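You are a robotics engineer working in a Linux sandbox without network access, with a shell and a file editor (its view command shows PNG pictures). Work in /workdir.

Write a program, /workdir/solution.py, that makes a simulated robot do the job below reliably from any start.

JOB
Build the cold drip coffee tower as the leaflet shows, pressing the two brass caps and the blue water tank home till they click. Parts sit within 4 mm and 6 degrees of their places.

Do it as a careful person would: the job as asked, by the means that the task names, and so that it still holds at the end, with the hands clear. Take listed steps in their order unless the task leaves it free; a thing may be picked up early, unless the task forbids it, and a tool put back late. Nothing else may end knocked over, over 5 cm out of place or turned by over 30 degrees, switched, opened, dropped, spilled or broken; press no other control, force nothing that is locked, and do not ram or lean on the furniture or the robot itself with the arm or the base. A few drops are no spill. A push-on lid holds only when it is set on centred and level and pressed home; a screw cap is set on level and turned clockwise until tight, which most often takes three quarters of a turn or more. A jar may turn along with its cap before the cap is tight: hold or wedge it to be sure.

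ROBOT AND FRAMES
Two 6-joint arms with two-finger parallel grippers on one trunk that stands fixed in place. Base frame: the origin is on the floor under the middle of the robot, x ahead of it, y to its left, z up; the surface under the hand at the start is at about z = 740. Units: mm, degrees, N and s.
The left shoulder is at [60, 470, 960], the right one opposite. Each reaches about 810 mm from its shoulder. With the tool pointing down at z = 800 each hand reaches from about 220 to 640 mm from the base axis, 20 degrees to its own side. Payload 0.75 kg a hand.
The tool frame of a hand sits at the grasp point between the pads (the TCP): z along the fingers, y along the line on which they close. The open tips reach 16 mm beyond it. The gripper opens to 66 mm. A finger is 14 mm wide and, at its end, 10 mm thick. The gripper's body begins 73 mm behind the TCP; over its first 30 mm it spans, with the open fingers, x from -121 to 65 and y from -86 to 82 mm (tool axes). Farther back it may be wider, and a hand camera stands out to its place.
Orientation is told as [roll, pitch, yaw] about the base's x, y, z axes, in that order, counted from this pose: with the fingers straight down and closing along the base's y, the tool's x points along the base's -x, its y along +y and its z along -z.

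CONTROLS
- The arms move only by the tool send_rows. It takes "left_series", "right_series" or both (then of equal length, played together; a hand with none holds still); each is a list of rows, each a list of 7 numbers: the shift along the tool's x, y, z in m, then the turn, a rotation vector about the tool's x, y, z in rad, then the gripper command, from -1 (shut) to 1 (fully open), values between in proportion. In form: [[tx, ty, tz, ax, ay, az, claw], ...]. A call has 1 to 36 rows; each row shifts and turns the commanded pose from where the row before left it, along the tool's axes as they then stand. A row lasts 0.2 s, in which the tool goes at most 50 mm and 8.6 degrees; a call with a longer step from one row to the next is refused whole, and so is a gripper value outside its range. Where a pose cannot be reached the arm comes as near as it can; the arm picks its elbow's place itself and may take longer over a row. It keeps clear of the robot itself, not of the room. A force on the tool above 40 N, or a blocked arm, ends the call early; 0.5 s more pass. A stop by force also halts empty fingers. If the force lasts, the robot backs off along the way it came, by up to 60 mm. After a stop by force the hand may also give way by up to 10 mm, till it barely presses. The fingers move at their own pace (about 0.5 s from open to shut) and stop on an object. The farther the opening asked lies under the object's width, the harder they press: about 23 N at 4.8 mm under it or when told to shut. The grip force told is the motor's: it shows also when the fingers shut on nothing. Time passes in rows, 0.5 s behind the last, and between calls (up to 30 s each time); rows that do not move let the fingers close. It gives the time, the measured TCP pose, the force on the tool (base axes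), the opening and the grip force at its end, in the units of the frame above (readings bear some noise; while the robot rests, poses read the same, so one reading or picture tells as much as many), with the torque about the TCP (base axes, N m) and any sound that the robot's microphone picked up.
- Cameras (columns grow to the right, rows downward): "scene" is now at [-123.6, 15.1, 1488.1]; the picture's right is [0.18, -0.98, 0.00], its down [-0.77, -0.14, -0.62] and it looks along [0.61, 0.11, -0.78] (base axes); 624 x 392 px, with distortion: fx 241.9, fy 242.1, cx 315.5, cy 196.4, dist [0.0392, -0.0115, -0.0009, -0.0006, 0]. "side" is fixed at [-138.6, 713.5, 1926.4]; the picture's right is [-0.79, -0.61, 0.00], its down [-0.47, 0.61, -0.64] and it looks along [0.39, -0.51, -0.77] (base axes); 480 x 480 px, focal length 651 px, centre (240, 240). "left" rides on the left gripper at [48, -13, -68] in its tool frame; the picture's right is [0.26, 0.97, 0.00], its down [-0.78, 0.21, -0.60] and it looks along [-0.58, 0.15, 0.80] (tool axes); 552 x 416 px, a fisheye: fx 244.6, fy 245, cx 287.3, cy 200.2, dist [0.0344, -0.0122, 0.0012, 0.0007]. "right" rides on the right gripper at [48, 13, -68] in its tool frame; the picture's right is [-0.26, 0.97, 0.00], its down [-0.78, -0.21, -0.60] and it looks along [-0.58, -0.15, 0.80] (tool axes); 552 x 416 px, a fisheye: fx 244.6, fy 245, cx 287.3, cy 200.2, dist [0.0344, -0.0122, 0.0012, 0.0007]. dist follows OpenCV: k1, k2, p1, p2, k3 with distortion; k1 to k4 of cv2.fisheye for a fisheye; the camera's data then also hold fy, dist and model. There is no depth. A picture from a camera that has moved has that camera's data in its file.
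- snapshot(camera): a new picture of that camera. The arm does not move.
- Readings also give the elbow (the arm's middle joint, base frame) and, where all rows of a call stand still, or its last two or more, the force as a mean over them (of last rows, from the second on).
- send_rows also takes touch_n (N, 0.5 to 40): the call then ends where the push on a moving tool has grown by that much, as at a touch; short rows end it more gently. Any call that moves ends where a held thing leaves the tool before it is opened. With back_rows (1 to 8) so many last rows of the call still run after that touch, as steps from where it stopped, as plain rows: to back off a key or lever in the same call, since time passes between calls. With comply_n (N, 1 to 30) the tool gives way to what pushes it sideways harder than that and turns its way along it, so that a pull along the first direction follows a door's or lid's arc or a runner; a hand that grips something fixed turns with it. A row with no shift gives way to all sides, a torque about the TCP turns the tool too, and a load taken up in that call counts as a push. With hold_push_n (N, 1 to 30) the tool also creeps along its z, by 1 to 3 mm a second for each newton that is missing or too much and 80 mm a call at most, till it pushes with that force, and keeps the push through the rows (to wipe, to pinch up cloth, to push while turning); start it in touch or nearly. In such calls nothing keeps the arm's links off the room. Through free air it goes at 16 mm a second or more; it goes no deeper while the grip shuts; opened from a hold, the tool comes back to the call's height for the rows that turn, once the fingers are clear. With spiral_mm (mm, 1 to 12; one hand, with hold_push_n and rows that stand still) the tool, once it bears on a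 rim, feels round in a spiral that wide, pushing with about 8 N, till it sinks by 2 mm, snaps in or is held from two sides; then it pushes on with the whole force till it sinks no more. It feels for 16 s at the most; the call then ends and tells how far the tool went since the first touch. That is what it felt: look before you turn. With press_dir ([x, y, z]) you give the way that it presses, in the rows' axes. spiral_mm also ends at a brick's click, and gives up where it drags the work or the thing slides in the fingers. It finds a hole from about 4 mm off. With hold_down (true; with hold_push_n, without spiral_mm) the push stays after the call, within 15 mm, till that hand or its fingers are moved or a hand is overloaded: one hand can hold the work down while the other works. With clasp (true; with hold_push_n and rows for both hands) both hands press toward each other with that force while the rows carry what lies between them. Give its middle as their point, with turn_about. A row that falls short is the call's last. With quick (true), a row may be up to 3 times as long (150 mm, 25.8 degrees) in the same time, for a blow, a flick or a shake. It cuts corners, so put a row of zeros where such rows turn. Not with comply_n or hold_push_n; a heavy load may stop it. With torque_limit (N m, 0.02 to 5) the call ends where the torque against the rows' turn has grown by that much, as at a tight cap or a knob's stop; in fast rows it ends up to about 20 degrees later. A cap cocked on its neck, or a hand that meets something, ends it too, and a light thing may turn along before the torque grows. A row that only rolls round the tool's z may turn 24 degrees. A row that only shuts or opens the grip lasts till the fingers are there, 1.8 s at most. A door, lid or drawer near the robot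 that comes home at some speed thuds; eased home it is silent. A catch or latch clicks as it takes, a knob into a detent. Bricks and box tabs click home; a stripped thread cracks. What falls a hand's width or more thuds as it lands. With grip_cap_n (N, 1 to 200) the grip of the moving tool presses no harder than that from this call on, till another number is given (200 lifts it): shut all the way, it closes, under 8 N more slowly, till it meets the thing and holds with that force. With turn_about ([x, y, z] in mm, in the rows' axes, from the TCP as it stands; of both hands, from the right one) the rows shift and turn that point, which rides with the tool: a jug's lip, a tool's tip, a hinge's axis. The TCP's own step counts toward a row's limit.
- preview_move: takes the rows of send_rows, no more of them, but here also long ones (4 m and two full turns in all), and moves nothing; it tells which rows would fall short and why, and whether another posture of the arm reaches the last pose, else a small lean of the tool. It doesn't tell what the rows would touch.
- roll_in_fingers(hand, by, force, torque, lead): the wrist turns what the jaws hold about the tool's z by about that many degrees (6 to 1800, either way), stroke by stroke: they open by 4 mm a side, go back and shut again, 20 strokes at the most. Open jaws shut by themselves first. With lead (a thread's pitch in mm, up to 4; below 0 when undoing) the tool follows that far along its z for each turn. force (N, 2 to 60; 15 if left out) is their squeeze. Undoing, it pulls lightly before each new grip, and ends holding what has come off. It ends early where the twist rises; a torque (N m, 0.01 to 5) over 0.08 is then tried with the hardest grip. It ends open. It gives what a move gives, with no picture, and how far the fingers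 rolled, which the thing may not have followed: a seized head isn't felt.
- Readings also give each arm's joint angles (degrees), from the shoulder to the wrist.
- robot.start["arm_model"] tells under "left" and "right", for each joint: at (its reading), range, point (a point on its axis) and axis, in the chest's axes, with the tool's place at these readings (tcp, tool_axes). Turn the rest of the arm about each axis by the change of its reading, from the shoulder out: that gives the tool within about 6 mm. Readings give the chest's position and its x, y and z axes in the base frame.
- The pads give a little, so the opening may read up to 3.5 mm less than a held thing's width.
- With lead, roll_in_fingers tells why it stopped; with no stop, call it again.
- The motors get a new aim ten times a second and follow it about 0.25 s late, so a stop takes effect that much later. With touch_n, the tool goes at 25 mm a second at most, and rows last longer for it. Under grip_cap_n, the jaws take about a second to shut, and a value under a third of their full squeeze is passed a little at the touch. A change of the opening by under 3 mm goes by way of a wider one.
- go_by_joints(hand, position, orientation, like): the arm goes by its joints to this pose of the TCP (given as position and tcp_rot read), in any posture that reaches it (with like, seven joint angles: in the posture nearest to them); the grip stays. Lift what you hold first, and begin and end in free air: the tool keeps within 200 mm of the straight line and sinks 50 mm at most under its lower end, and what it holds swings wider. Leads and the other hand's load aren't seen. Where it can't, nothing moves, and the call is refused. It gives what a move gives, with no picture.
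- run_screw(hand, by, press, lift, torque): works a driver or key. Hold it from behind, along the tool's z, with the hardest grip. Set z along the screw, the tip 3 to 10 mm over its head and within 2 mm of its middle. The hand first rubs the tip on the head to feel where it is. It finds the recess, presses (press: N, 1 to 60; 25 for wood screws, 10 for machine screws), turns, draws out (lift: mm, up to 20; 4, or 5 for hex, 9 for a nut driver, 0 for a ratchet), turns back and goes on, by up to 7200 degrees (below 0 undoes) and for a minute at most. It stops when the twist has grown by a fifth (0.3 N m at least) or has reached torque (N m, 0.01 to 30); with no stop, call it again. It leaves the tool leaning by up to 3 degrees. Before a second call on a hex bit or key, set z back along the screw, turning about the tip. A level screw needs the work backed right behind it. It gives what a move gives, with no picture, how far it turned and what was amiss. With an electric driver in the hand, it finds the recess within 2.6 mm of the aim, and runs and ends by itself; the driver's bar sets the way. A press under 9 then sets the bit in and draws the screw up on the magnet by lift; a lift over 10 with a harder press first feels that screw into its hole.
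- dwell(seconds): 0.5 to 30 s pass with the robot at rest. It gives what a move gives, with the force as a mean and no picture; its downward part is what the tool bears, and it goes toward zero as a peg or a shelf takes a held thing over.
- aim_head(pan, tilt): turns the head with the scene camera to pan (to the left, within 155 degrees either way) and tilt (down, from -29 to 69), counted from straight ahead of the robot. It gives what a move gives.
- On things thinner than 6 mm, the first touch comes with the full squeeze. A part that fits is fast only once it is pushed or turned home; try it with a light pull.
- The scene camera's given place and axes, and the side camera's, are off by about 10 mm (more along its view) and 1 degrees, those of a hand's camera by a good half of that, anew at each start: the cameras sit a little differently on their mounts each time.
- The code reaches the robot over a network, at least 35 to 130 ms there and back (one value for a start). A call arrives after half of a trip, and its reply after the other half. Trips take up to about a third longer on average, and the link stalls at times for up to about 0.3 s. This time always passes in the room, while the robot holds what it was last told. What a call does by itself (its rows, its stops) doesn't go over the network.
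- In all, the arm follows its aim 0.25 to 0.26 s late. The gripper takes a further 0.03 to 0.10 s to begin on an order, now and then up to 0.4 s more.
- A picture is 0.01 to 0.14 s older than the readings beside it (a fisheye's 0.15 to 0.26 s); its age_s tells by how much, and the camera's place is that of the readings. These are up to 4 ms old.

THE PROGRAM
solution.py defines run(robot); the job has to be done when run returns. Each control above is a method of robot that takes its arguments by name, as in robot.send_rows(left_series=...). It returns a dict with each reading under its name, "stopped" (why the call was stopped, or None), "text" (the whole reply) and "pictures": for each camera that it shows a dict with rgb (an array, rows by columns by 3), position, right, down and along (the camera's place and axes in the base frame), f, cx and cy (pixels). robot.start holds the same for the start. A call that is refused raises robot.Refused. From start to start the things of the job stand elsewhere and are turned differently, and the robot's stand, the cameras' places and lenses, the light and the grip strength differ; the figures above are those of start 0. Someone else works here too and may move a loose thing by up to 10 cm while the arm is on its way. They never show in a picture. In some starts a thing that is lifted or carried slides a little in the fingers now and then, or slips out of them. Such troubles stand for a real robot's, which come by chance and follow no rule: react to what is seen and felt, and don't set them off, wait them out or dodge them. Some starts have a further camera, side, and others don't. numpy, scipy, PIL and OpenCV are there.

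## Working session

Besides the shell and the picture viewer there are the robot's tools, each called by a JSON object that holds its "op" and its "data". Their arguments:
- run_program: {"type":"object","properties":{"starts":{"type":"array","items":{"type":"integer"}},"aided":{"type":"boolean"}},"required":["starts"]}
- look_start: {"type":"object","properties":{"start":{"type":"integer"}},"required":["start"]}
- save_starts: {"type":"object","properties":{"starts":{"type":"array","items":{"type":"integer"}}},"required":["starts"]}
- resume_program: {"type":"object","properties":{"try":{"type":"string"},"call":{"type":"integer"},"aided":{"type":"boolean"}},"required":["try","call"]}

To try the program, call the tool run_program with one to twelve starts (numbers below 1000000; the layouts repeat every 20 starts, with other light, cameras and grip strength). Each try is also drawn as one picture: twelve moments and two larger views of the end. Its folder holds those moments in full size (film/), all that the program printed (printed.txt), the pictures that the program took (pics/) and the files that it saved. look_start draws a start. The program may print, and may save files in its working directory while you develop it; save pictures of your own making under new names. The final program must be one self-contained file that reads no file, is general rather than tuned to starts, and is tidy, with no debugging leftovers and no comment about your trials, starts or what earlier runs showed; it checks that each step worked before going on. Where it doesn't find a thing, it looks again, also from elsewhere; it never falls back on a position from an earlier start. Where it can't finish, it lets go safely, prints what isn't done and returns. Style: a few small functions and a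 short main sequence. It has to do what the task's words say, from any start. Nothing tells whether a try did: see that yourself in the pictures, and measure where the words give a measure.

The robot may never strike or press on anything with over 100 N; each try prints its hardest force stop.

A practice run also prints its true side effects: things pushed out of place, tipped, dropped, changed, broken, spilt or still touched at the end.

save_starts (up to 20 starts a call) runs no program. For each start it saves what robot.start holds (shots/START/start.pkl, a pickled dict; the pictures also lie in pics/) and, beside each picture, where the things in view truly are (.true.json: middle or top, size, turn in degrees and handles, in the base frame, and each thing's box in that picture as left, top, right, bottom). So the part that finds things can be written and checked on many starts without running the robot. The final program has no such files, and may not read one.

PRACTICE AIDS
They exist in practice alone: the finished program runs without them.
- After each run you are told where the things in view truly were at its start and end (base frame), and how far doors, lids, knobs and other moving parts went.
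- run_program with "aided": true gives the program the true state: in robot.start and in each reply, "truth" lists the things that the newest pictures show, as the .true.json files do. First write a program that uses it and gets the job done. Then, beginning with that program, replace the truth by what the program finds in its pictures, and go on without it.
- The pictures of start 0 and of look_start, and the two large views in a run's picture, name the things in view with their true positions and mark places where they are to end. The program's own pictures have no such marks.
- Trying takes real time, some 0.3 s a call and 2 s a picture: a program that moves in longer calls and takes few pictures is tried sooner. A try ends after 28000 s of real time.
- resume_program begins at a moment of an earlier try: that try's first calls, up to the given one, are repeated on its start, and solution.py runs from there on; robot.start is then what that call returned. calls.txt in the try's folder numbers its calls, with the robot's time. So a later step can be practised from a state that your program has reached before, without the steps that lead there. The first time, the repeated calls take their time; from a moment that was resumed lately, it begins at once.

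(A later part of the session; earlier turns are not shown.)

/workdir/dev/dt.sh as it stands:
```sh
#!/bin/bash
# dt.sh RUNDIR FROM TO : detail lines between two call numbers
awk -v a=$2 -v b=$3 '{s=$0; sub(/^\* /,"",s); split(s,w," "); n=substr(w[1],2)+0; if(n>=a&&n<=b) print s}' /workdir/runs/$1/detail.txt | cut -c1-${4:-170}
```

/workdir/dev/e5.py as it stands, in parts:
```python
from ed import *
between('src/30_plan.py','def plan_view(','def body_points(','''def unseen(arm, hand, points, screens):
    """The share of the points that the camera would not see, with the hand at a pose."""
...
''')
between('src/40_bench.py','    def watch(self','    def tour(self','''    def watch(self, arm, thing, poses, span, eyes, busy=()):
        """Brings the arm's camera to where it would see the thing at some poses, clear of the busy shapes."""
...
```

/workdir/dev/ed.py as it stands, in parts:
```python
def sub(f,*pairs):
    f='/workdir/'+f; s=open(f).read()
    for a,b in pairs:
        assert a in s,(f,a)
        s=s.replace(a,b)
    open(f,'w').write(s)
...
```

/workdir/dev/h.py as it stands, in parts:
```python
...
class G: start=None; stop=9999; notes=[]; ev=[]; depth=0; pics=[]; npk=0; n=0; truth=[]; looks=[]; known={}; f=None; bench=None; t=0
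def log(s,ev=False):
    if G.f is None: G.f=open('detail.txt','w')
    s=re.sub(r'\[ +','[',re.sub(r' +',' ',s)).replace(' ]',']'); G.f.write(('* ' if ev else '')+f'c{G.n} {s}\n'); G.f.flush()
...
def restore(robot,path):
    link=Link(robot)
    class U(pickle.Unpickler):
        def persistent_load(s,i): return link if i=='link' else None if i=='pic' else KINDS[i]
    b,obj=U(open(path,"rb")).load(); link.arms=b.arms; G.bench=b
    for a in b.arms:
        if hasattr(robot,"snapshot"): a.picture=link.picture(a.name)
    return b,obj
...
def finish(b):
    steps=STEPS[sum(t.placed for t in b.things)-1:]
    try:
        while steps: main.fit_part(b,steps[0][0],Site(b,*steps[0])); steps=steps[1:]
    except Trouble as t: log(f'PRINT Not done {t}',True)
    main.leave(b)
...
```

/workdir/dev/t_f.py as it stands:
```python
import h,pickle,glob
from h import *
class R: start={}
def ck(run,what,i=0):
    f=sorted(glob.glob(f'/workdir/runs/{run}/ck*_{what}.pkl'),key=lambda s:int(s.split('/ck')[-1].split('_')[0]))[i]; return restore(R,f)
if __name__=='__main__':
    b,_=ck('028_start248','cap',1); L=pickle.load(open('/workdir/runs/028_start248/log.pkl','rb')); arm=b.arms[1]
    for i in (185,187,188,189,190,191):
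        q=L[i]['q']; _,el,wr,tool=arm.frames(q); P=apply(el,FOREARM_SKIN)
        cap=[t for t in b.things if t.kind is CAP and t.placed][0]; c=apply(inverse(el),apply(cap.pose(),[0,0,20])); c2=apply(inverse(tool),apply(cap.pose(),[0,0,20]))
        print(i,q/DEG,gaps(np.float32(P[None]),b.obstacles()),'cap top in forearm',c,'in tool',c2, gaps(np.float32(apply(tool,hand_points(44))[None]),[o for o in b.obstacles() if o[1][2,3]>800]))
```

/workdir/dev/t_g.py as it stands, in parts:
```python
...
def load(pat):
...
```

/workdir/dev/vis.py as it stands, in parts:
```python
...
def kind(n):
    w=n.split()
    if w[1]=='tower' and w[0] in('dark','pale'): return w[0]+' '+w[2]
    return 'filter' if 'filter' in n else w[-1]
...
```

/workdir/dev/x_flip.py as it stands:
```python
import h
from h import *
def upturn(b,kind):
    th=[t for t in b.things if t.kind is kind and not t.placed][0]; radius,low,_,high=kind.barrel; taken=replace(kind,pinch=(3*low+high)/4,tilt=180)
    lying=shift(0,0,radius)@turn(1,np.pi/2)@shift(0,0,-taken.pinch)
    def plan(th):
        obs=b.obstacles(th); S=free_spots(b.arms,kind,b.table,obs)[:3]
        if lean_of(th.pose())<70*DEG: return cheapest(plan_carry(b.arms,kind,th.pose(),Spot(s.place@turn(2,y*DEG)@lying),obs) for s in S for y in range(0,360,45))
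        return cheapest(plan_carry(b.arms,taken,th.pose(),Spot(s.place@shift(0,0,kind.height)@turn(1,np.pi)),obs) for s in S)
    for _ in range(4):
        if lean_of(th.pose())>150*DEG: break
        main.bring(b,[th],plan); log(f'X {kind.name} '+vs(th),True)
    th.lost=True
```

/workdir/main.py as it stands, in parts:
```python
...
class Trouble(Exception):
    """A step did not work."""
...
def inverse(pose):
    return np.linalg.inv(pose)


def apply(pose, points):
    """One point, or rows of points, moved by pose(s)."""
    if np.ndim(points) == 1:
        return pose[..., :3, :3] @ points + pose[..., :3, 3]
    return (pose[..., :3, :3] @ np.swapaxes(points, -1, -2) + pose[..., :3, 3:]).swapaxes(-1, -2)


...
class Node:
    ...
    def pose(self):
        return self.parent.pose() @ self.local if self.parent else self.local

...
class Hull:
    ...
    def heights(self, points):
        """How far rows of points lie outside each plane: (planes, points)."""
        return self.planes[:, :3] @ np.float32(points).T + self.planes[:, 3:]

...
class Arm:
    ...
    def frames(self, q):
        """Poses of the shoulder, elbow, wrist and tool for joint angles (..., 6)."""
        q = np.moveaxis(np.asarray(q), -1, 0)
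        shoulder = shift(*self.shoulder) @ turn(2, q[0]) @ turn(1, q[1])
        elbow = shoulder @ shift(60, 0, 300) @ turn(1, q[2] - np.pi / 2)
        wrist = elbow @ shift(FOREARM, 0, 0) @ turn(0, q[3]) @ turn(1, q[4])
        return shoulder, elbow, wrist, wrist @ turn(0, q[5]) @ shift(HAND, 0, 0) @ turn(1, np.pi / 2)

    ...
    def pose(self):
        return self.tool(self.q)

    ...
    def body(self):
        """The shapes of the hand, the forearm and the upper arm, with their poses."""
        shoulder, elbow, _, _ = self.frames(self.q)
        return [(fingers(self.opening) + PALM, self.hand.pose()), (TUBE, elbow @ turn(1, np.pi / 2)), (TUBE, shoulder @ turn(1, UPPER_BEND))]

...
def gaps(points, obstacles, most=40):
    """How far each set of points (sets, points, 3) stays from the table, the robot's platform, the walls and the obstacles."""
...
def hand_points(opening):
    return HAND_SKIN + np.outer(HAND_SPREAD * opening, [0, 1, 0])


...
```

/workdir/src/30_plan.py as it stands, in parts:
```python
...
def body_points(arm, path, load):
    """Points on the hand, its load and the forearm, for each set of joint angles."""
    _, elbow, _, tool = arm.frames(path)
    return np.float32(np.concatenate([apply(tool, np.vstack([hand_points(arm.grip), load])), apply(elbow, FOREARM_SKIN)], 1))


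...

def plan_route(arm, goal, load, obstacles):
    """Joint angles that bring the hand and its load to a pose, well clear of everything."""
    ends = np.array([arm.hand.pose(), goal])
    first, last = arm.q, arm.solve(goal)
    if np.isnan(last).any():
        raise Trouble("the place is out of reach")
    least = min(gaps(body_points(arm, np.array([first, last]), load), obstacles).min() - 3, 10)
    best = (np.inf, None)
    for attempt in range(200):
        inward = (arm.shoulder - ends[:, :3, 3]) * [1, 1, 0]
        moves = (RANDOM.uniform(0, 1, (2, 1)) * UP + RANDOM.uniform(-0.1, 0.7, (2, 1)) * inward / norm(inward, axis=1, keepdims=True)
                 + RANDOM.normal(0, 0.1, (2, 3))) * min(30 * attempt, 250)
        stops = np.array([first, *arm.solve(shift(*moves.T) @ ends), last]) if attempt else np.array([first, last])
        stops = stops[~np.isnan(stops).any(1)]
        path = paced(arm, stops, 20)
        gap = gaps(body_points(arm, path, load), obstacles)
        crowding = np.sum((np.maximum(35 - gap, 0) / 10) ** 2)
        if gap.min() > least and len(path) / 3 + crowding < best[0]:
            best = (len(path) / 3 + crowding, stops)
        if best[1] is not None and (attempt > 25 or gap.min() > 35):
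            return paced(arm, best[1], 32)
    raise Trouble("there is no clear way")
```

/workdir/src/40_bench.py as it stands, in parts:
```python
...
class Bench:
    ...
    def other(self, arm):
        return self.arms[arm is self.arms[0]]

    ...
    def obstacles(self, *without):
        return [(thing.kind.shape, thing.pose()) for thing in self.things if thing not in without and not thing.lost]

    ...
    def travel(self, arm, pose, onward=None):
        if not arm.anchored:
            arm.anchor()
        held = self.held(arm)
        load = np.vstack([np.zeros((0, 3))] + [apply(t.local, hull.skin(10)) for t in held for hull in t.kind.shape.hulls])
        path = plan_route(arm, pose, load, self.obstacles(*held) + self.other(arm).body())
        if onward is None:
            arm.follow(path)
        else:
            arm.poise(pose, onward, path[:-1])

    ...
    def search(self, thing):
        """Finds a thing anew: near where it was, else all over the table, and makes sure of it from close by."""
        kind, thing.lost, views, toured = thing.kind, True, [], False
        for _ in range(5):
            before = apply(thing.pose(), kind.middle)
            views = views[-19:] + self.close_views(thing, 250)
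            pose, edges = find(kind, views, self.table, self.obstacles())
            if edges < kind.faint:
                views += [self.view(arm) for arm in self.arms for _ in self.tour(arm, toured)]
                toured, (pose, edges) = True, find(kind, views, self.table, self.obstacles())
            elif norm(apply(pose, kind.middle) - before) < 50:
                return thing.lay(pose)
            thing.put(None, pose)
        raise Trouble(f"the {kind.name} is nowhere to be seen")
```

```bash
cd /workdir/dev; export OPENBLAS_NUM_THREADS=1; ./dt.sh 044_start315 204 213 120 | grep -v MOVED;  ./dt.sh 044_start315 249 256 120 | grep -v MOVED; cat > t_u3.py <<'E'
from t_f import *
b,_=ck('044_start315','nozzle',0); L=pickle.load(open('/workdir/runs/044_start315/log.pkl','rb'))
tower=[(t.kind.shape,t.pose()) for t in b.things if t.placed]
for i,l in enumerate(L):
    if l['fn']=='tour':
        arm=[a for a in b.arms if a.name==l['h']][0]; sh,el,wr,tool=arm.frames(l['q'])
        P=apply(tool,hand_points(66)); g=[gaps(np.float32(p[None]),tower,80)[0] for p in(P,apply(el,FOREARM_SKIN))]
        if min(g)<45:
            caps=[apply(inverse(l['hand']),apply(t.pose(),[0,0,20])) for t in b.things if t.kind is CAP]
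            print(i,l['n'],l['h'],l['hand'][:3,3],np.array(g),l['q']/DEG,l['force'],'caps in tool',*caps)
E
python3 t_u3.py
```

```text
c204 L80 tour r j3.0/0.1 base:0.90 delf:0.74 pelf:0.76 post:0.95 post:0.81 dish:0.79 ccap:0.69 ccap:0.59 fter:0.54 bker:
c206 L81 tour r j1.5/0.2 base:0.87 delf:0.77 pelf:0.89 dost:0.94 post:0.87 dish:0.66 fter:0.46 bker:0.54
c208 L82 tour r j1.1/0.2 base:0.79 delf:0.83 pelf:0.75 dost:0.71 dost:0.94 post:0.85 post:0.70 dish:0.63 ccap:0.09 fnel:
c210 L83 tour r j3.8/0.6 base:0.87 delf:0.71 pelf:0.39 ccap:0.38 bker:0.81
c212 L84 tour r j2.2/0.1 pelf:0.88
c250 L101 tour r j3.0/0.3 base:0.71 delf:0.80 pelf:0.86 dost:0.93 post:0.78 dish:0.59 fnel:0.63 fter:0.54 bker:0.45
c253 L102 tour r j4.0/0.4 base:0.89 delf:0.73 pelf:0.78 post:0.96 bker:0.81
c255 L103 tour r j1.9/0.1 pelf:0.87 ccap:0.81
43 123 right [428.6 -60.4 975. ] [ 5.2 80. ] [47.9 45.5 36.1  0.3 98.5  2.5] [-11.4 -12.1  -3.2] caps in tool [-50.2 -23.    4.1] [  50.1 -126.4    4.4]
46 129 right [ 449.8 -248.9  972. ] [13.8 80. ] [29.1 25.6 71.5  0.6 92.6  4.2] [-10.1  -6.   -3.2] caps in tool [-114.   175.9  -18. ] [-57.1  43.9  -7.7]
47 131 right [541.4 -88.8 973.5] [ 6.6 80. ] [39.  37.  55.2 -2.  62.6  4.3] [0.6 0.7 3.7] caps in tool [21.1 74.6 -6.9] [ 94.6 -44.6 -40.5]
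54 148 left [419.2  65.2 972.8] [41.9 80. ] [-48.2  49.1  29.6  -1.8 106.7 -19.5] [-12.5  14.2  -4.5] caps in tool [-104.3  -63.2   -8. ] [-176.6 -187.7  -14.4]
58 156 left [516.1  79.4 973.1] [37.4 80. ] [-42.8  28.2  73.2   9.2  44.8 -16.9] [-4.   4.9  1.7] caps in tool [ -22.7 -121.8   20. ] [ -84.3 -244.3   64.5]
62 165 right [401.3 -23.7 974.5] [ 9.8 80. ] [ 52.4  45.5  36.3   0.7  95.2 -15.2] [-10.8 -12.6  -3.4] caps in tool [-14.2 -79.4   4.9] [ 117.5 -137.6   -1.3]
64 169 right [ 439.9 -285.5  969.1] [28.2 80. ] [25.3 18.4 82.8  1.3 84.9 14.3] [-8.8 -2.1 -3.3] caps in tool [-85.6 232.5 -11.6] [-61.5  90.5  -7.9]
65 171 right [ 504.3 -111.6  975.5] [ 5.4 80. ] [ 41.9  24.4  77.7 -11.5  48.8  22. ] [0.8 0.6 4. ] caps in tool [-4.8 74.4  8.5] [ 45.9 -57.4 -20.7]
76 195 left [539.   60.5 971.3] [31.7 80. ] [-40.2  36.8  57.1  -1.3  54.8   2.7] [-11.2  10.1  -1.7] caps in tool [ -21.2 -114.4   13.4] [-106.6 -218.3   65.1]
80 204 right [416.6 -41.6 973.9] [13.3 80. ] [ 50.   50.8  25.9   0.8 104.1  28.2] [ -9.9 -12.4  -3.1] caps in tool [-59.2 -23.2   2. ] [  -8.1 -158.     2.8]
83 210 right [ 480.5 -217.5  971. ] [-4.5 80. ] [29.4 35.2 55.3  3.1 98.3 19.3] [-11.   -6.1  -2.2] caps in tool [-30.9 174.   -4.7] [-8.8 31.6 -0.4]
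84 212 right [574.6 -85.3 975.5] [28. 80.] [36.3 49.  31.9  1.2 75.6 -2.6] [ 1.2 -0.3  3.5] caps in tool [ 43.9  93.8 -13.7] [124.3 -20.6 -48.6]
85 214 right [ 564.  -260.2  977.4] [34.1 80. ] [24.2 29.9 63.6 -4.7 73.8 19.8] [13.1  7.   0.2] caps in tool [ 63.6 226.1  -9.2] [ 73.1  82.3 -10.4]
99 246 right [428.7 -99.6 972.4] [ 5.6 80. ] [45.4 33.3 58.  -0.5 86.4 13.3] [1.9 1.4 3.7] caps in tool [-74.8  22.3   4.8] [  -0.8 -101.4    2.2]
100 248 right [ 338.4 -150.   972.1] [42.1 80. ] [ 43.2  26.9  72.   12.9 100.3  32.8] [-0.1  0.5  2.4] caps in tool [-148.    81.2  -59.4] [-126.   -61.   -51.8]
102 253 right [ 489.6 -236.5  973.2] [-3.3 80. ] [28.4 29.6 63.8  0.9 89.1 10.8] [-8.9 -7.3 -0.2] caps in tool [-50.4 189.3   3. ] [-10.   51.    3.5]
103 255 right [553.5 -48.3 974.5] [11.2 80. ] [39.5 48.9 33.2  3.5 72.3 -9.3] [-12.5 -11.   -3. ] caps in tool [ 40.2  59.9 -15.4] [135.9 -37.9 -60.4]
104 257 right [ 520.9 -287.5  979.6] [33.5 80. ] [21.2 18.2 82.   1.2 65.4 -5.9] [-8.4 -4.  -2.5] caps in tool [-70.4 238.7  26.4] [-10.2 108.6  12.1]
110 272 left [413.9  45.6 972.5] [40.3 80. ] [-51.8  37.6  51.    3.3  84.6 -27.1] [-8.7 13.3 -3.1] caps in tool [-95.2 -50.8  14.7] [-157.7 -180.3   24.4]
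114 280 left [537.7  73.1 971. ] [36.5 80. ] [-41.   50.9  27.6   3.8  85.  -13.8] [-6.1  5.5  0.3] caps in tool [  -0.1 -127.6    1.8] [ -65.3 -254.3   23.3]
118 289 right [408.1 -65.2 974. ] [ 6.8 80. ] [ 48.   30.3  63.5   3.6  77.  -20.1] [0.6 1.8 3.4] caps in tool [-48.8 -57.3  11.7] [  81.2 -115.4  -10.5]
121 295 right [ 467.2 -276.8  970.4] [29.7 80. ] [ 27.7  31.9  62.2  -5.  102.6 -18. ] [-11.1  -6.   -2.8] caps in tool [-168.7  157.1  -52.3] [-73.4  53.3 -22.3]
122 297 right [ 568.5 -108.7  976.9] [17.8 80. ] [ 30.9  36.2  58.3  17.2  56.9 -33.6] [11.4  5.5  0.9] caps in tool [ -6.7 110.8  11.4] [ 95.6  32.7 -53.5]
123 299 right [ 551.3 -268.7  981.9] [27.1 80. ] [22.8 27.6 66.5 -1.5 74.6  6.1] [0.2 0.3 3.5] caps in tool [  3.7 238.8   9.9] [ 42.  100.    3.4]
```

```bash
cd /workdir/dev; export OPENBLAS_NUM_THREADS=1; python3 - <<'E'
from ed import *
sub('src/30_plan.py',
("def plan_route(arm, goal, load, obstacles):\n    \"\"\"Joint angles that bring the hand and its load to a pose, well clear of everything.\"\"\"",
 "def plan_route(arm, goal, load, obstacles, room):\n    \"\"\"Joint angles that bring the hand and its load, well clear of everything, to a pose with at least so much room.\"\"\""),
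('''    least = min(gaps(body_points(arm, np.array([first, last]), load), obstacles).min() - 3, 10)
    best = (np.inf, None)
''','''    here, there = gaps(body_points(arm, np.array([first, last]), load), obstacles)
    if there < room:
        raise Trouble("the hand has no room there")
    least, best = min(here - 3, there - 3, 10), (np.inf, None)
'''))
sub('src/40_bench.py',("self.obstacles(*held) + self.other(arm).body())","self.obstacles(*held) + self.other(arm).body(), 17 if onward is None else -3)"))
sub('dev/x_flip.py',("    th.lost=True\n","    return th\n"))
E
cd ..; python3 build.py; cat > /workdir/solution.py <<'E'
import sys; sys.path[:0]=['/workdir/dev','/workdir']
import h,x_flip
h.G.stop=500
def job(r):
    b=h.restore(r,'/workdir/runs/042_start315/ck477_nozzle.pkl')[0]
    for t in [x_flip.upturn(b,h.NOZZLE), x_flip.upturn(b,h.TANK)]: t.lost=True
    h.finish(b)
def run(robot): h.run(robot,job)
E
```

```text
(no output)
```

{"op": "resume_program", "data": {"try": "042_start315", "call": 477, "aided": true}}

```text
start 315: the program ran to its end; ended at 1703 s after 472 calls; force stops 2, the hardest at 40 N; side effects: none; picture: runs/045_start315/film.png
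truly, at the start (base frame, mm): coffee tower base middle [476.0, -115.0, 759.0], turned -89.0 degrees; dark tower post middle [509.0, 332.0, 811.0], turned -73.0 degrees; pale tower post middle [542.0, 221.0, 802.0], turned -73.0 degrees; dark tower post middle [525.0, 277.0, 811.0], turned -73.0 degrees; pale tower post middle [558.0, 166.0, 802.0], turned -73.0 degrees; dark tower shelf middle [489.0, -374.0, 758.0], turned -91.0 degrees; pale tower shelf middle [579.0, -376.0, 758.0], turned -91.0 degrees; small glass beaker middle [357.0, 126.0, 775.0], turned 83.0 degrees; amber coffee funnel middle [544.0, 40.0, 770.0], turned 17.0 degrees; steel filter disc middle [398.0, 41.0, 754.0], turned -168.0 degrees; white drip dish middle [695.0, 205.0, 748.0], turned -155.0 degrees; brass drip nozzle middle [336.0, -147.0, 757.0], turned 15.0 degrees; wooden tank lid middle [454.0, 424.0, 753.0], turned 78.0 degrees; brass post cap middle [340.0, -207.0, 750.0], turned 48.0 degrees; brass post cap middle [289.0, -361.0, 750.0], turned -148.0 degrees; blue water tank middle [395.0, -476.0, 776.0], turned -13.0 degrees
truly, at the end (base frame, mm): coffee tower base middle [477.0, -115.0, 759.0], turned -89.0 degrees; dark tower post middle [475.0, -43.0, 819.0], turned -83.0 degrees; pale tower post middle [476.0, -43.0, 911.0], turned -78.0 degrees; dark tower post middle [477.0, -187.0, 819.0], turned -98.0 degrees; pale tower post middle [477.0, -187.0, 911.0], turned -107.0 degrees; dark tower shelf middle [477.0, -115.0, 856.0], turned -89.0 degrees; pale tower shelf middle [476.0, -114.0, 945.0], turned -90.0 degrees; small glass beaker middle [476.0, -114.0, 795.0], turned 63.0 degrees; amber coffee funnel middle [478.0, -116.0, 873.0], turned 30.0 degrees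; steel filter disc middle [476.0, -115.0, 880.0], turned -152.0 degrees; white drip dish middle [478.0, -116.0, 904.0], turned -165.0 degrees; brass drip nozzle middle [477.0, -114.0, 948.0], turned -126.0 degrees; wooden tank lid middle [478.0, -114.0, 1033.0], turned 157.0 degrees; brass post cap middle [476.0, -43.0, 961.0], turned 13.0 degrees; brass post cap middle [477.0, -187.0, 960.0], turned -154.0 degrees; blue water tank middle [477.0, -114.0, 991.0], turned 73.0 degrees
```

```bash
cd /workdir; grep  "^\*\|take \(nozzle\|tank\).*cost\|==\|lay_down" runs/045_start315/detail.txt | cut -c1-150 | head -60
```

```text
c2 take nozzle left cost 3.3 RELAY at [341.4 -147.1 740.1] lean 0 hand tilt 50/50
c17 L5 lay_down l j3.1/0.3 nozzle 0.83/265 d3.4/0.1 e[3.7 0.9 -0.8] lean 90.3/91 foot 26 op 34.5 F[-6. 6. 4.]
c22 L6 lay_down l j2.1/0.1 nozzle 0.73/221 d7.2/0.4 e[4.3 -0.5 0.3] lean 89.6/90 foot -2 op 57.6 F[7. -7. -6.]
* c22 X nozzle e[4.3 -0.5 0.3] lean 89.6/90 foot -2
c22 take nozzle left cost 16.3 RELAY at [308.4 63.4 758.1] lean 90 hand tilt 48/138
c35 L11 lay_down l j0.0/0.0 nozzle 0.75/301 d0.4/0.0 e[3.1 1.2 -2.1] lean 179.5/179 foot 29 op 35.1 F[-10. 9. 4.]
c40 L12 lay_down l j0.2/0.0 nozzle 0.78/249 d0.4/0.3 e[4.7 1.1 0.1] lean 179.7/180 foot 0 op 58.0 F[10. -9. -6.]
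* c40 X nozzle e[4.7 1.1 0.1] lean 179.7/180 foot 0
c40 take tank right cost 2.8 RELAY at [402.5 -477.7 740.1] lean 0 hand tilt 50/50
c57 L18 lay_down r j3.3/0.4 tank 0.62/570 d3.4/0.2 e[4.4 1.7 0.1] lean 90.2/91 foot 50 op 56.6 F[-2. -7. 1.]
c62 L19 lay_down r j0.3/0.1 tank 0.61/465 d1.0/1.6 e[4.1 1.5 0.3] lean 88.5/90 foot -3
* c62 X tank e[4.1 1.5 0.3] lean 88.5/90 foot -3
c62 take tank left cost 21.8 RELAY at [452.1 59.3 768.3] lean 88 hand tilt 25/111
c76 L24 lay_down l j2.1/0.2 tank 0.64/644 d2.0/0.3 e[4.5 1.5 -0.] lean 179.4/179 foot 45 op 57.2 F[-9. 6. 3.]
c81 L25 lay_down l j1.0/0.2 tank 0.48/425 d3.6/1.2 e[5.6 0.2 0.8] lean 178.8/180 foot 0
* c81 X tank e[5.6 0.2 0.8] lean 178.8/180 foot 0
c81 == nozzle t987.4 cpu14
* c88 found nozzle e[3.6 0.8 0.2] lean 179.4/180 foot 0
c88 take nozzle left cost 33.5 RELAY at [328.7 74.9 774.2] lean 179 hand tilt 42/138
* c102 MOVED tank [414. 57. 776.] -> [422. 48. 776.] tilt 180
c102 L33 lay_down l j1.7/0.1 nozzle 0.71/299 d1.8/0.1 e[4.4 2. 1.3] lean 88.4/89 foot 52 op 34.8 F[-11. 13. 26.]
* c103 TEXT stopped in row 17 (left hand): the force on the tool passed its limit at 40 N (the readings are from after the stop); the commanded pose i
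* c104 PRINT nozzle: stopped in row 17 (left hand): the force on the tool passed its limit at 40 N (the readings are from after the stop); the command
* c106 MOVED tank [422. 48. 776.] -> [426. 43. 776.] tilt 180
c109 L35 lay_down l j0.0/0.0 nozzle 0.68/300 d0.1/0.0 e[2.4 0.5 -0.8] lean 179.6/177 foot 28 op 34.8 F[-7. 7. 3.]
c114 L36 lay_down l j2.1/0.1 nozzle 0.74/202 d5.5/0.9 e[5.1 3.2 3.3] lean 179.4/180 foot 0 op 58.0 F[7. -7. -5.]
c114 take nozzle left cost 31.8 RELAY at [328.3 68.3 777.3] lean 179 hand tilt 41/138
* c125 TEXT stopped in row 8 (left hand): the held thing left the tool; the commanded pose is now the measured one
* c126 PRINT nozzle: stopped in row 8 (left hand): the held thing left the tool; the commanded pose is now the measured one
* c135 found nozzle e[3.2 -1. 0.3] lean 178.9/180 foot 0
c135 take nozzle left cost 33.2 RELAY at [322.9 52.9 774.3] lean 179 hand tilt 41/138
* c156 PRINT nozzle: the hand did not come down on it
c158 take nozzle left cost 34.3 RELAY at [324.5 54.5 774.] lean 179 hand tilt 40/141
* c168 MOVED tank [426. 44. 776.] -> [437. 31. 776.] tilt 180
c168 L55 lay_down l j2.2/0.2 nozzle 0.73/257 d2.2/0.3 e[4.5 3.9 0.5] lean 90.3/89 foot 19 op 34.9 F[-11. 9. 3.]
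c173 L56 lay_down l j0.6/0.0 nozzle 0.83/285 d6.6/0.5 op 57.6 F[12. -9. -7.]
c173 take nozzle left cost 8.3 at [425.5 86.8 759.9] lean 91 hand tilt 41/50
* c176 MOVED nozzle [405. 78. 785.] -> [410. 71. 758.] tilt 90
* c176 MOVED tank [437. 31. 776.] -> [449. 14. 776.] tilt 180
* c185 TEXT stopped in row 7 (left hand): the force on the tool passed its limit at 40 N (the readings are from after the stop); the commanded pose is
* c186 PRINT nozzle: stopped in row 7 (left hand): the force on the tool passed its limit at 40 N (the readings are from after the stop); the commande
c188 take nozzle left cost 8.0 at [425.1 85. 758.2] lean 90 hand tilt 40/50
* c219 PRINT nozzle: the hand did not come down on it
c221 take nozzle left cost 8.2 at [425.2 84.9 757.6] lean 90 hand tilt 40/50
* c245 PRINT nozzle: the hand did not come down on it
c247 take nozzle left cost 8.1 at [425.2 84.9 757.8] lean 90 hand tilt 40/50
* c269 PRINT nozzle: the hand did not come down on it
c271 take nozzle left cost 8.2 at [424.8 84.8 757.6] lean 90 hand tilt 40/50
* c291 PRINT nozzle: the hand did not come down on it
c293 take nozzle left cost 8.2 at [424.8 84.9 757.6] lean 90 hand tilt 40/50
* c317 PRINT nozzle: the hand did not come down on it
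c319 take nozzle left cost 8.3 at [424.9 84.7 757.3] lean 90 hand tilt 40/50
c362 == tank t1441.0 cpu71
* c378 found tank e[3.9 0.1 0.5] lean 179.0/180 foot 0
c378 take tank left cost 22.6 RELAY at [460.3 13.2 812.5] lean 179 hand tilt 45/135
c393 L141 lay_down l j2.6/0.3 tank 0.40/455 d2.8/0.2 e[3.1 -1.2 0.2] lean 89.5/90 foot 37 op 57.3 F[-2. 8. 1.]
c398 L142 lay_down l j0.2/0.0 tank 0.35/646 d0.0/0.0 e[0.7 -1.3 1.] lean 90.0/90 foot -12
* c406 found tank e[5.1 1.1 0.] lean 89.9/90 foot -11
c406 take tank left cost 1.8 at [308.7 55.5 769.] lean 90 hand tilt 31/59
* c420 L150 change_view l j0.9/0.1 tank 0.67/559 d11.3/0.1 e[5.3 1.5 0.2] lean 2.8/1 foot 242 off [2.5 1.8 28.2] mis 3.1 op 56.3 F[-5. 9. -1.]
```

```bash
cd /workdir/dev; export OPENBLAS_NUM_THREADS=1; ./dt.sh 045_start315 173 219 175 | grep -v come_over;  cat > t_u3.py <<'E'
from t_f import *
L=pickle.load(open('/workdir/runs/045_start315/log.pkl','rb')); P=hand_points(58)
for i,l in enumerate(L):
    if l['h']=='left' and l['fn'] in('lay_down','grip') or i in(57,58):
        H=l['hand']; up=H[2,:3]; W=apply(H,P); k=W[:,2].argmin(); body=P[:,2]<-20; kb=np.flatnonzero(body)[W[body,2].argmin()]
        tank=[t for t in l['things'] if t[0]=='tank'][0][1]; T=[t for t in l['truth'] if 'tank' in t['name'] and 'lid' not in t['name']]
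        g=np.min([h.heights(apply(inverse(tank),W)).max(0) for h in TANK.shape.hulls],0); kk=g.argmin()
        print(i,l['n'],l['fn'],'up',up*10,'low',round(W[kb,2]-740),P[kb],'F',l['force'],'tank gap',g.min().round(0),P[kk],'tank mid',apply(inverse(H),apply(tank,[0,0,45])),'err',apply(tank,[0,0,36])-T[0]['centre'] if T else '')
E
python3 t_u3.py | head -32
```

```text
c173 L56 lay_down l j0.6/0.0 nozzle 0.83/285 d6.6/0.5 op 57.6 F[12. -9. -7.]
c173 take nozzle left cost 8.3 at [425.5 86.8 759.9] lean 91 hand tilt 41/50
c176 MOVED nozzle [405. 78. 785.] -> [410. 71. 758.] tilt 90
c176 MOVED tank [437. 31. 776.] -> [449. 14. 776.] tilt 180
c185 TEXT stopped in row 7 (left hand): the force on the tool passed its limit at 40 N (the readings are from after the stop); the commanded pose is now the mea
c186 PRINT nozzle: stopped in row 7 (left hand): the force on the tool passed its limit at 40 N (the readings are from after the stop); the commanded pose is now the measured 
c188 take nozzle left cost 8.0 at [425.1 85. 758.2] lean 90 hand tilt 40/50
c201 L67 grip l j0.4/0.1 nozzle 0.81/261 d0.3/0.1 e[3. 1.9 -0.3] lean 90.1/90 foot -7 rel [-2.8 -1.9 8.9] [0.8 -0.2 1.2] op 57.5 F[-6. 7. 10.]
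c208 L70 grip l j0.1/0.0 nozzle 0.79/267 d0.0/0.1 e[2.7 2. -0.3] lean 90.1/90 foot -7 rel [-3.2 -2.1 8.1] [0.5 0. 1.] op 57.2 F[-10. 13. 13.]
c217 L74 grip l j0.1/0.0 nozzle 0.78/263 d0.1/0.1 e[2.9 2.2 -0.5] lean 90.0/90 foot -7 rel [-5.1 0.1 6.5] [0.3 -0.3 1.2] op 56.7 F[-10. 17. 11.]
c219 PRINT nozzle: the hand did not come down on it
3 11 grip up [-7.6 -0.  -6.4] low 29 [ 66.  35. -66.] F [-4.9 10.2  4.2] tank gap 174.0 [-125.   30.  -95.] tank mid [-220.    85.2  247.6] err [ 7.5 -1.7  0.1]
5 17 lay_down up [ 6.5 -0.  -7.6] low 45 [-125.   30.  -95.] F [-6.2  6.   3.5] tank gap 363.0 [  66.  -35. -102.] tank mid [ 259.1 -443.5  232.8] err [ 7.4 -1.7  0.1]
6 22 lay_down up [ 6.5 -0.  -7.6] low 42 [-125.   30.  -95.] F [ 7.2 -7.1 -6.2] tank gap 364.0 [  66.  -35. -102.] tank mid [ 259.  -443.7  232.6] err [ 7.5 -1.7  0.1]
9 29 grip up [-7.5 -0.  -6.6] low 23 [ 66.  35. -66.] F [-4.   7.7  3.6] tank gap 265.0 [ -14.5  -35.1 -235. ] tank mid [ 205.3 -453.  -255.2] err [ 7.5 -1.7  0.1]
11 35 lay_down up [ 6.5 -0.  -7.6] low 36 [-125.   30.  -95.] F [-10.1   9.1   3.6] tank gap 319.0 [  25.  -86. -107.] tank mid [  17.7 -560.2   16.7] err [ 7.5 -1.7  0.1]
12 40 lay_down up [ 6.6 -0.2 -7.5] low 34 [-125.   30.  -95.] F [ 9.6 -9.  -6.2] tank gap 319.0 [  25.  -86. -107.] tank mid [  18.1 -556.4   28.8] err [ 7.5 -1.7  0.1]
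22 70 grip up [ 3.7 -1.7 -9.1] low 41 [-11.4  47.1 -21.1] F [ 0.1 -0.5  3.2] tank gap -0.0 [ 8. 29. 16.] tank mid [14.   0.9 11.9] err [ 3.8  0.7 -0. ]
24 76 lay_down up [-9.3 -0.1 -3.6] low 52 [ 66.  35. -66.] F [-8.7  6.   3.1] tank gap 1.0 [  4.6 -29.3  11.1] tank mid [14.6  0.1  9.9] err [ 4.5  1.5 -0. ]
25 81 lay_down up [-9.3 -0.  -3.6] low 53 [ 66.  35. -66.] F [11.  -7.6 -5.8] tank gap 17.0 [  8. -29.  16.] tank mid [58.1  0.1 27.2] err [5.6 0.2 0.8]
31 96 grip up [ 6.7  0.  -7.4] low 7 [-125.  -30.  -95.] F [-3.9 13.   4.1] tank gap 20.0 [12.6 38.1 -8.6] tank mid [38.1 84.7 25.9] err [5.3 0.3 0.8]
33 102 lay_down up [-7.7  0.4 -6.4] low 77 [ 66. -35. -66.] F [-10.7  13.2  25.5] tank gap 5.0 [ 8. 29. 16.] tank mid [40.9 12.6 43.9] err [-2.8  9.3  0.8]
35 109 lay_down up [ 6.6  0.1 -7.5] low 35 [-125.  -30.  -95.] F [-7.1  6.7  2.7] tank gap 4.0 [-31.8 -34.8 -68.5] tank mid [-72.1 -38.8 -38.6] err [-6.8 14.3  0.7]
36 114 lay_down up [ 6.6 -0.3 -7.5] low 48 [-125.   30.  -95.] F [ 6.6 -6.7 -5. ] tank gap 12.0 [-27.1 -34.1 -54.3] tank mid [-77.8 -35.7 -23.1] err [-6.8 14.4  0.8]
39 121 grip up [ 6.7  0.  -7.5] low 9 [-125.  -30.  -95.] F [-3.8 12.7  4.8] tank gap 22.0 [ 5.1 43.2 -8.6] tank mid [45.5 80.5 31.9] err [-6.9 14.5  0.8]
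46 142 grip up [ 6.6 -0.2 -7.5] low 12 [-125.   30.  -95.] F [-8.9  7.5  8.2] tank gap -3.0 [-33. -35. -72.] tank mid [-60.8 -20.7 -57.2] err [-7.  14.5  0.8]
48 147 grip up [ 6.7 -0.1 -7.4] low 13 [-125.   30.  -95.] F [-10.6   6.4  12.3] tank gap -3.0 [-33. -35. -72.] tank mid [-60.7 -20.6 -56.8] err [-7.  14.5  0.8]
51 154 grip up [ 6.8 -0.1 -7.3] low 11 [-125.   30.  -95.] F [-8.1  5.9 10.3] tank gap -3.0 [-33. -35. -72.] tank mid [-60.5 -19.9 -57.9] err [-7.  13.4  0.8]
53 162 grip up [ 6.4  0.2 -7.7] low 13 [-125.  -30.  -95.] F [-9.7 10.1  6.7] tank gap -3.0 [-29.5 -34.5 -61.4] tank mid [-60.4 -23.1 -60.6] err [-7.  13.4  0.8]
55 168 lay_down up [-7.7 -0.  -6.3] low 43 [ 66.  35. -66.] F [-10.9   8.7   3.1] tank gap -18.0 [ 8. 29. 16.] tank mid [10.3 23.8 26.1] err [-18.   26.4   0.8]
56 173 lay_down up [-7.7  0.2 -6.3] low 48 [ 66. -35. -66.] F [12.2 -8.6 -6.6] tank gap -11.0 [ 8. 29. 16.] tank mid [15.7 17.7 29.9] err 
57 176 come_over up [ 6.6  0.2 -7.5] low 57 [-125.  -30.  -95.] F [-11.2  14.6  16.2] tank gap -3.0 [-2.9 29.3 11.1] tank mid [-17.9  12.4  38.1] err [-30.1  43.5   0.8]
58 178 come_over up [ 6.6  0.3 -7.5] low 57 [-125.  -30.  -95.] F [-8.   7.7 17.1] tank gap -2.0 [-2.9 29.3 11.1] tank mid [-18.1  12.1  38. ] err [-30.1  43.5   0.8]
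67 201 grip up [ 6.5  0.2 -7.6] low 23 [-125.  -30.  -95.] F [-5.5  7.  10. ] tank gap -13.0 [ 8. 29. 16.] tank mid [ 9.  13.2 14.4] err [-33.1  43.5   0.8]
70 208 grip up [ 6.4  0.2 -7.6] low 24 [-125.  -30.  -95.] F [-9.9 13.3 12.6] tank gap -13.0 [ 8. 29. 16.] tank mid [ 8.7 13.4 13.6] err [-34.1  43.5   0.8]
74 217 grip up [ 6.5  0.2 -7.6] low 23 [-125.  -30.  -95.] F [-10.3  16.8  11.1] tank gap -15.0 [ 4.6 29.3 11.1] tank mid [ 6.7 15.5 11.7] err [-35.1  43.5   0.8]
77 227 grip up [ 6.5  0.2 -7.6] low 23 [-125.  -30.  -95.] F [-13.1  19.4  12.5] tank gap -14.0 [ 8. 29. 16.] tank mid [ 7.1 14.9 12.3] err [-34.1  43.5   0.8]
80 234 grip up [ 6.5  0.2 -7.6] low 23 [-125.  -30.  -95.] F [-12.3  19.2  14.3] tank gap -14.0 [ 4.6 29.3 11.1] tank mid [ 6.7 15.5 11.7] err [-35.1  43.5   0.8]
84 243 grip up [ 6.5  0.2 -7.6] low 23 [-125.  -30.  -95.] F [-9.5  9.5 13.6] tank gap -13.0 [ 8. 29. 16.] tank mid [ 6.9 14.4 12.2] err [-35.1  43.5   0.8]
87 253 grip up [ 6.5  0.1 -7.6] low 22 [-125.  -30.  -95.] F [-9.1 15.   9.8] tank gap -15.0 [ 8. 29. 16.] tank mid [ 7.9 16.  11.1] err [-35.1  43.5   0.8]
90 260 grip up [ 6.5  0.2 -7.6] low 22 [-125.  -30.  -95.] F [-7.5 10.6 11.2] tank gap -13.0 [ 8. 29. 16.] tank mid [ 8.2 14.3 11.7] err [-35.1  44.5   0.8]
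93 267 grip up [ 6.5  0.2 -7.6] low 22 [-125.  -30.  -95.] F [-11.2  17.8  12.1] tank gap -14.0 [ 8. 29. 16.] tank mid [ 8.1 14.9 11.2] err [-36.1  44.5   0.8]
95 275 grip up [ 6.4  0.2 -7.6] low 22 [-125.  -30.  -95.] F [-11.3  17.3  11.5] tank gap -14.0 [ 8. 29. 16.] tank mid [ 8.7 14.8 10.8] err [-36.1  44.5   0.8]
```

```bash
cd /workdir; cat > solution.py <<'E'
import sys; sys.path[:0]=['/workdir/dev','/workdir']
from h import run,G
G.stop=1400
E
cp solution.py dev/s_h.py
```

```text
(no output)
```

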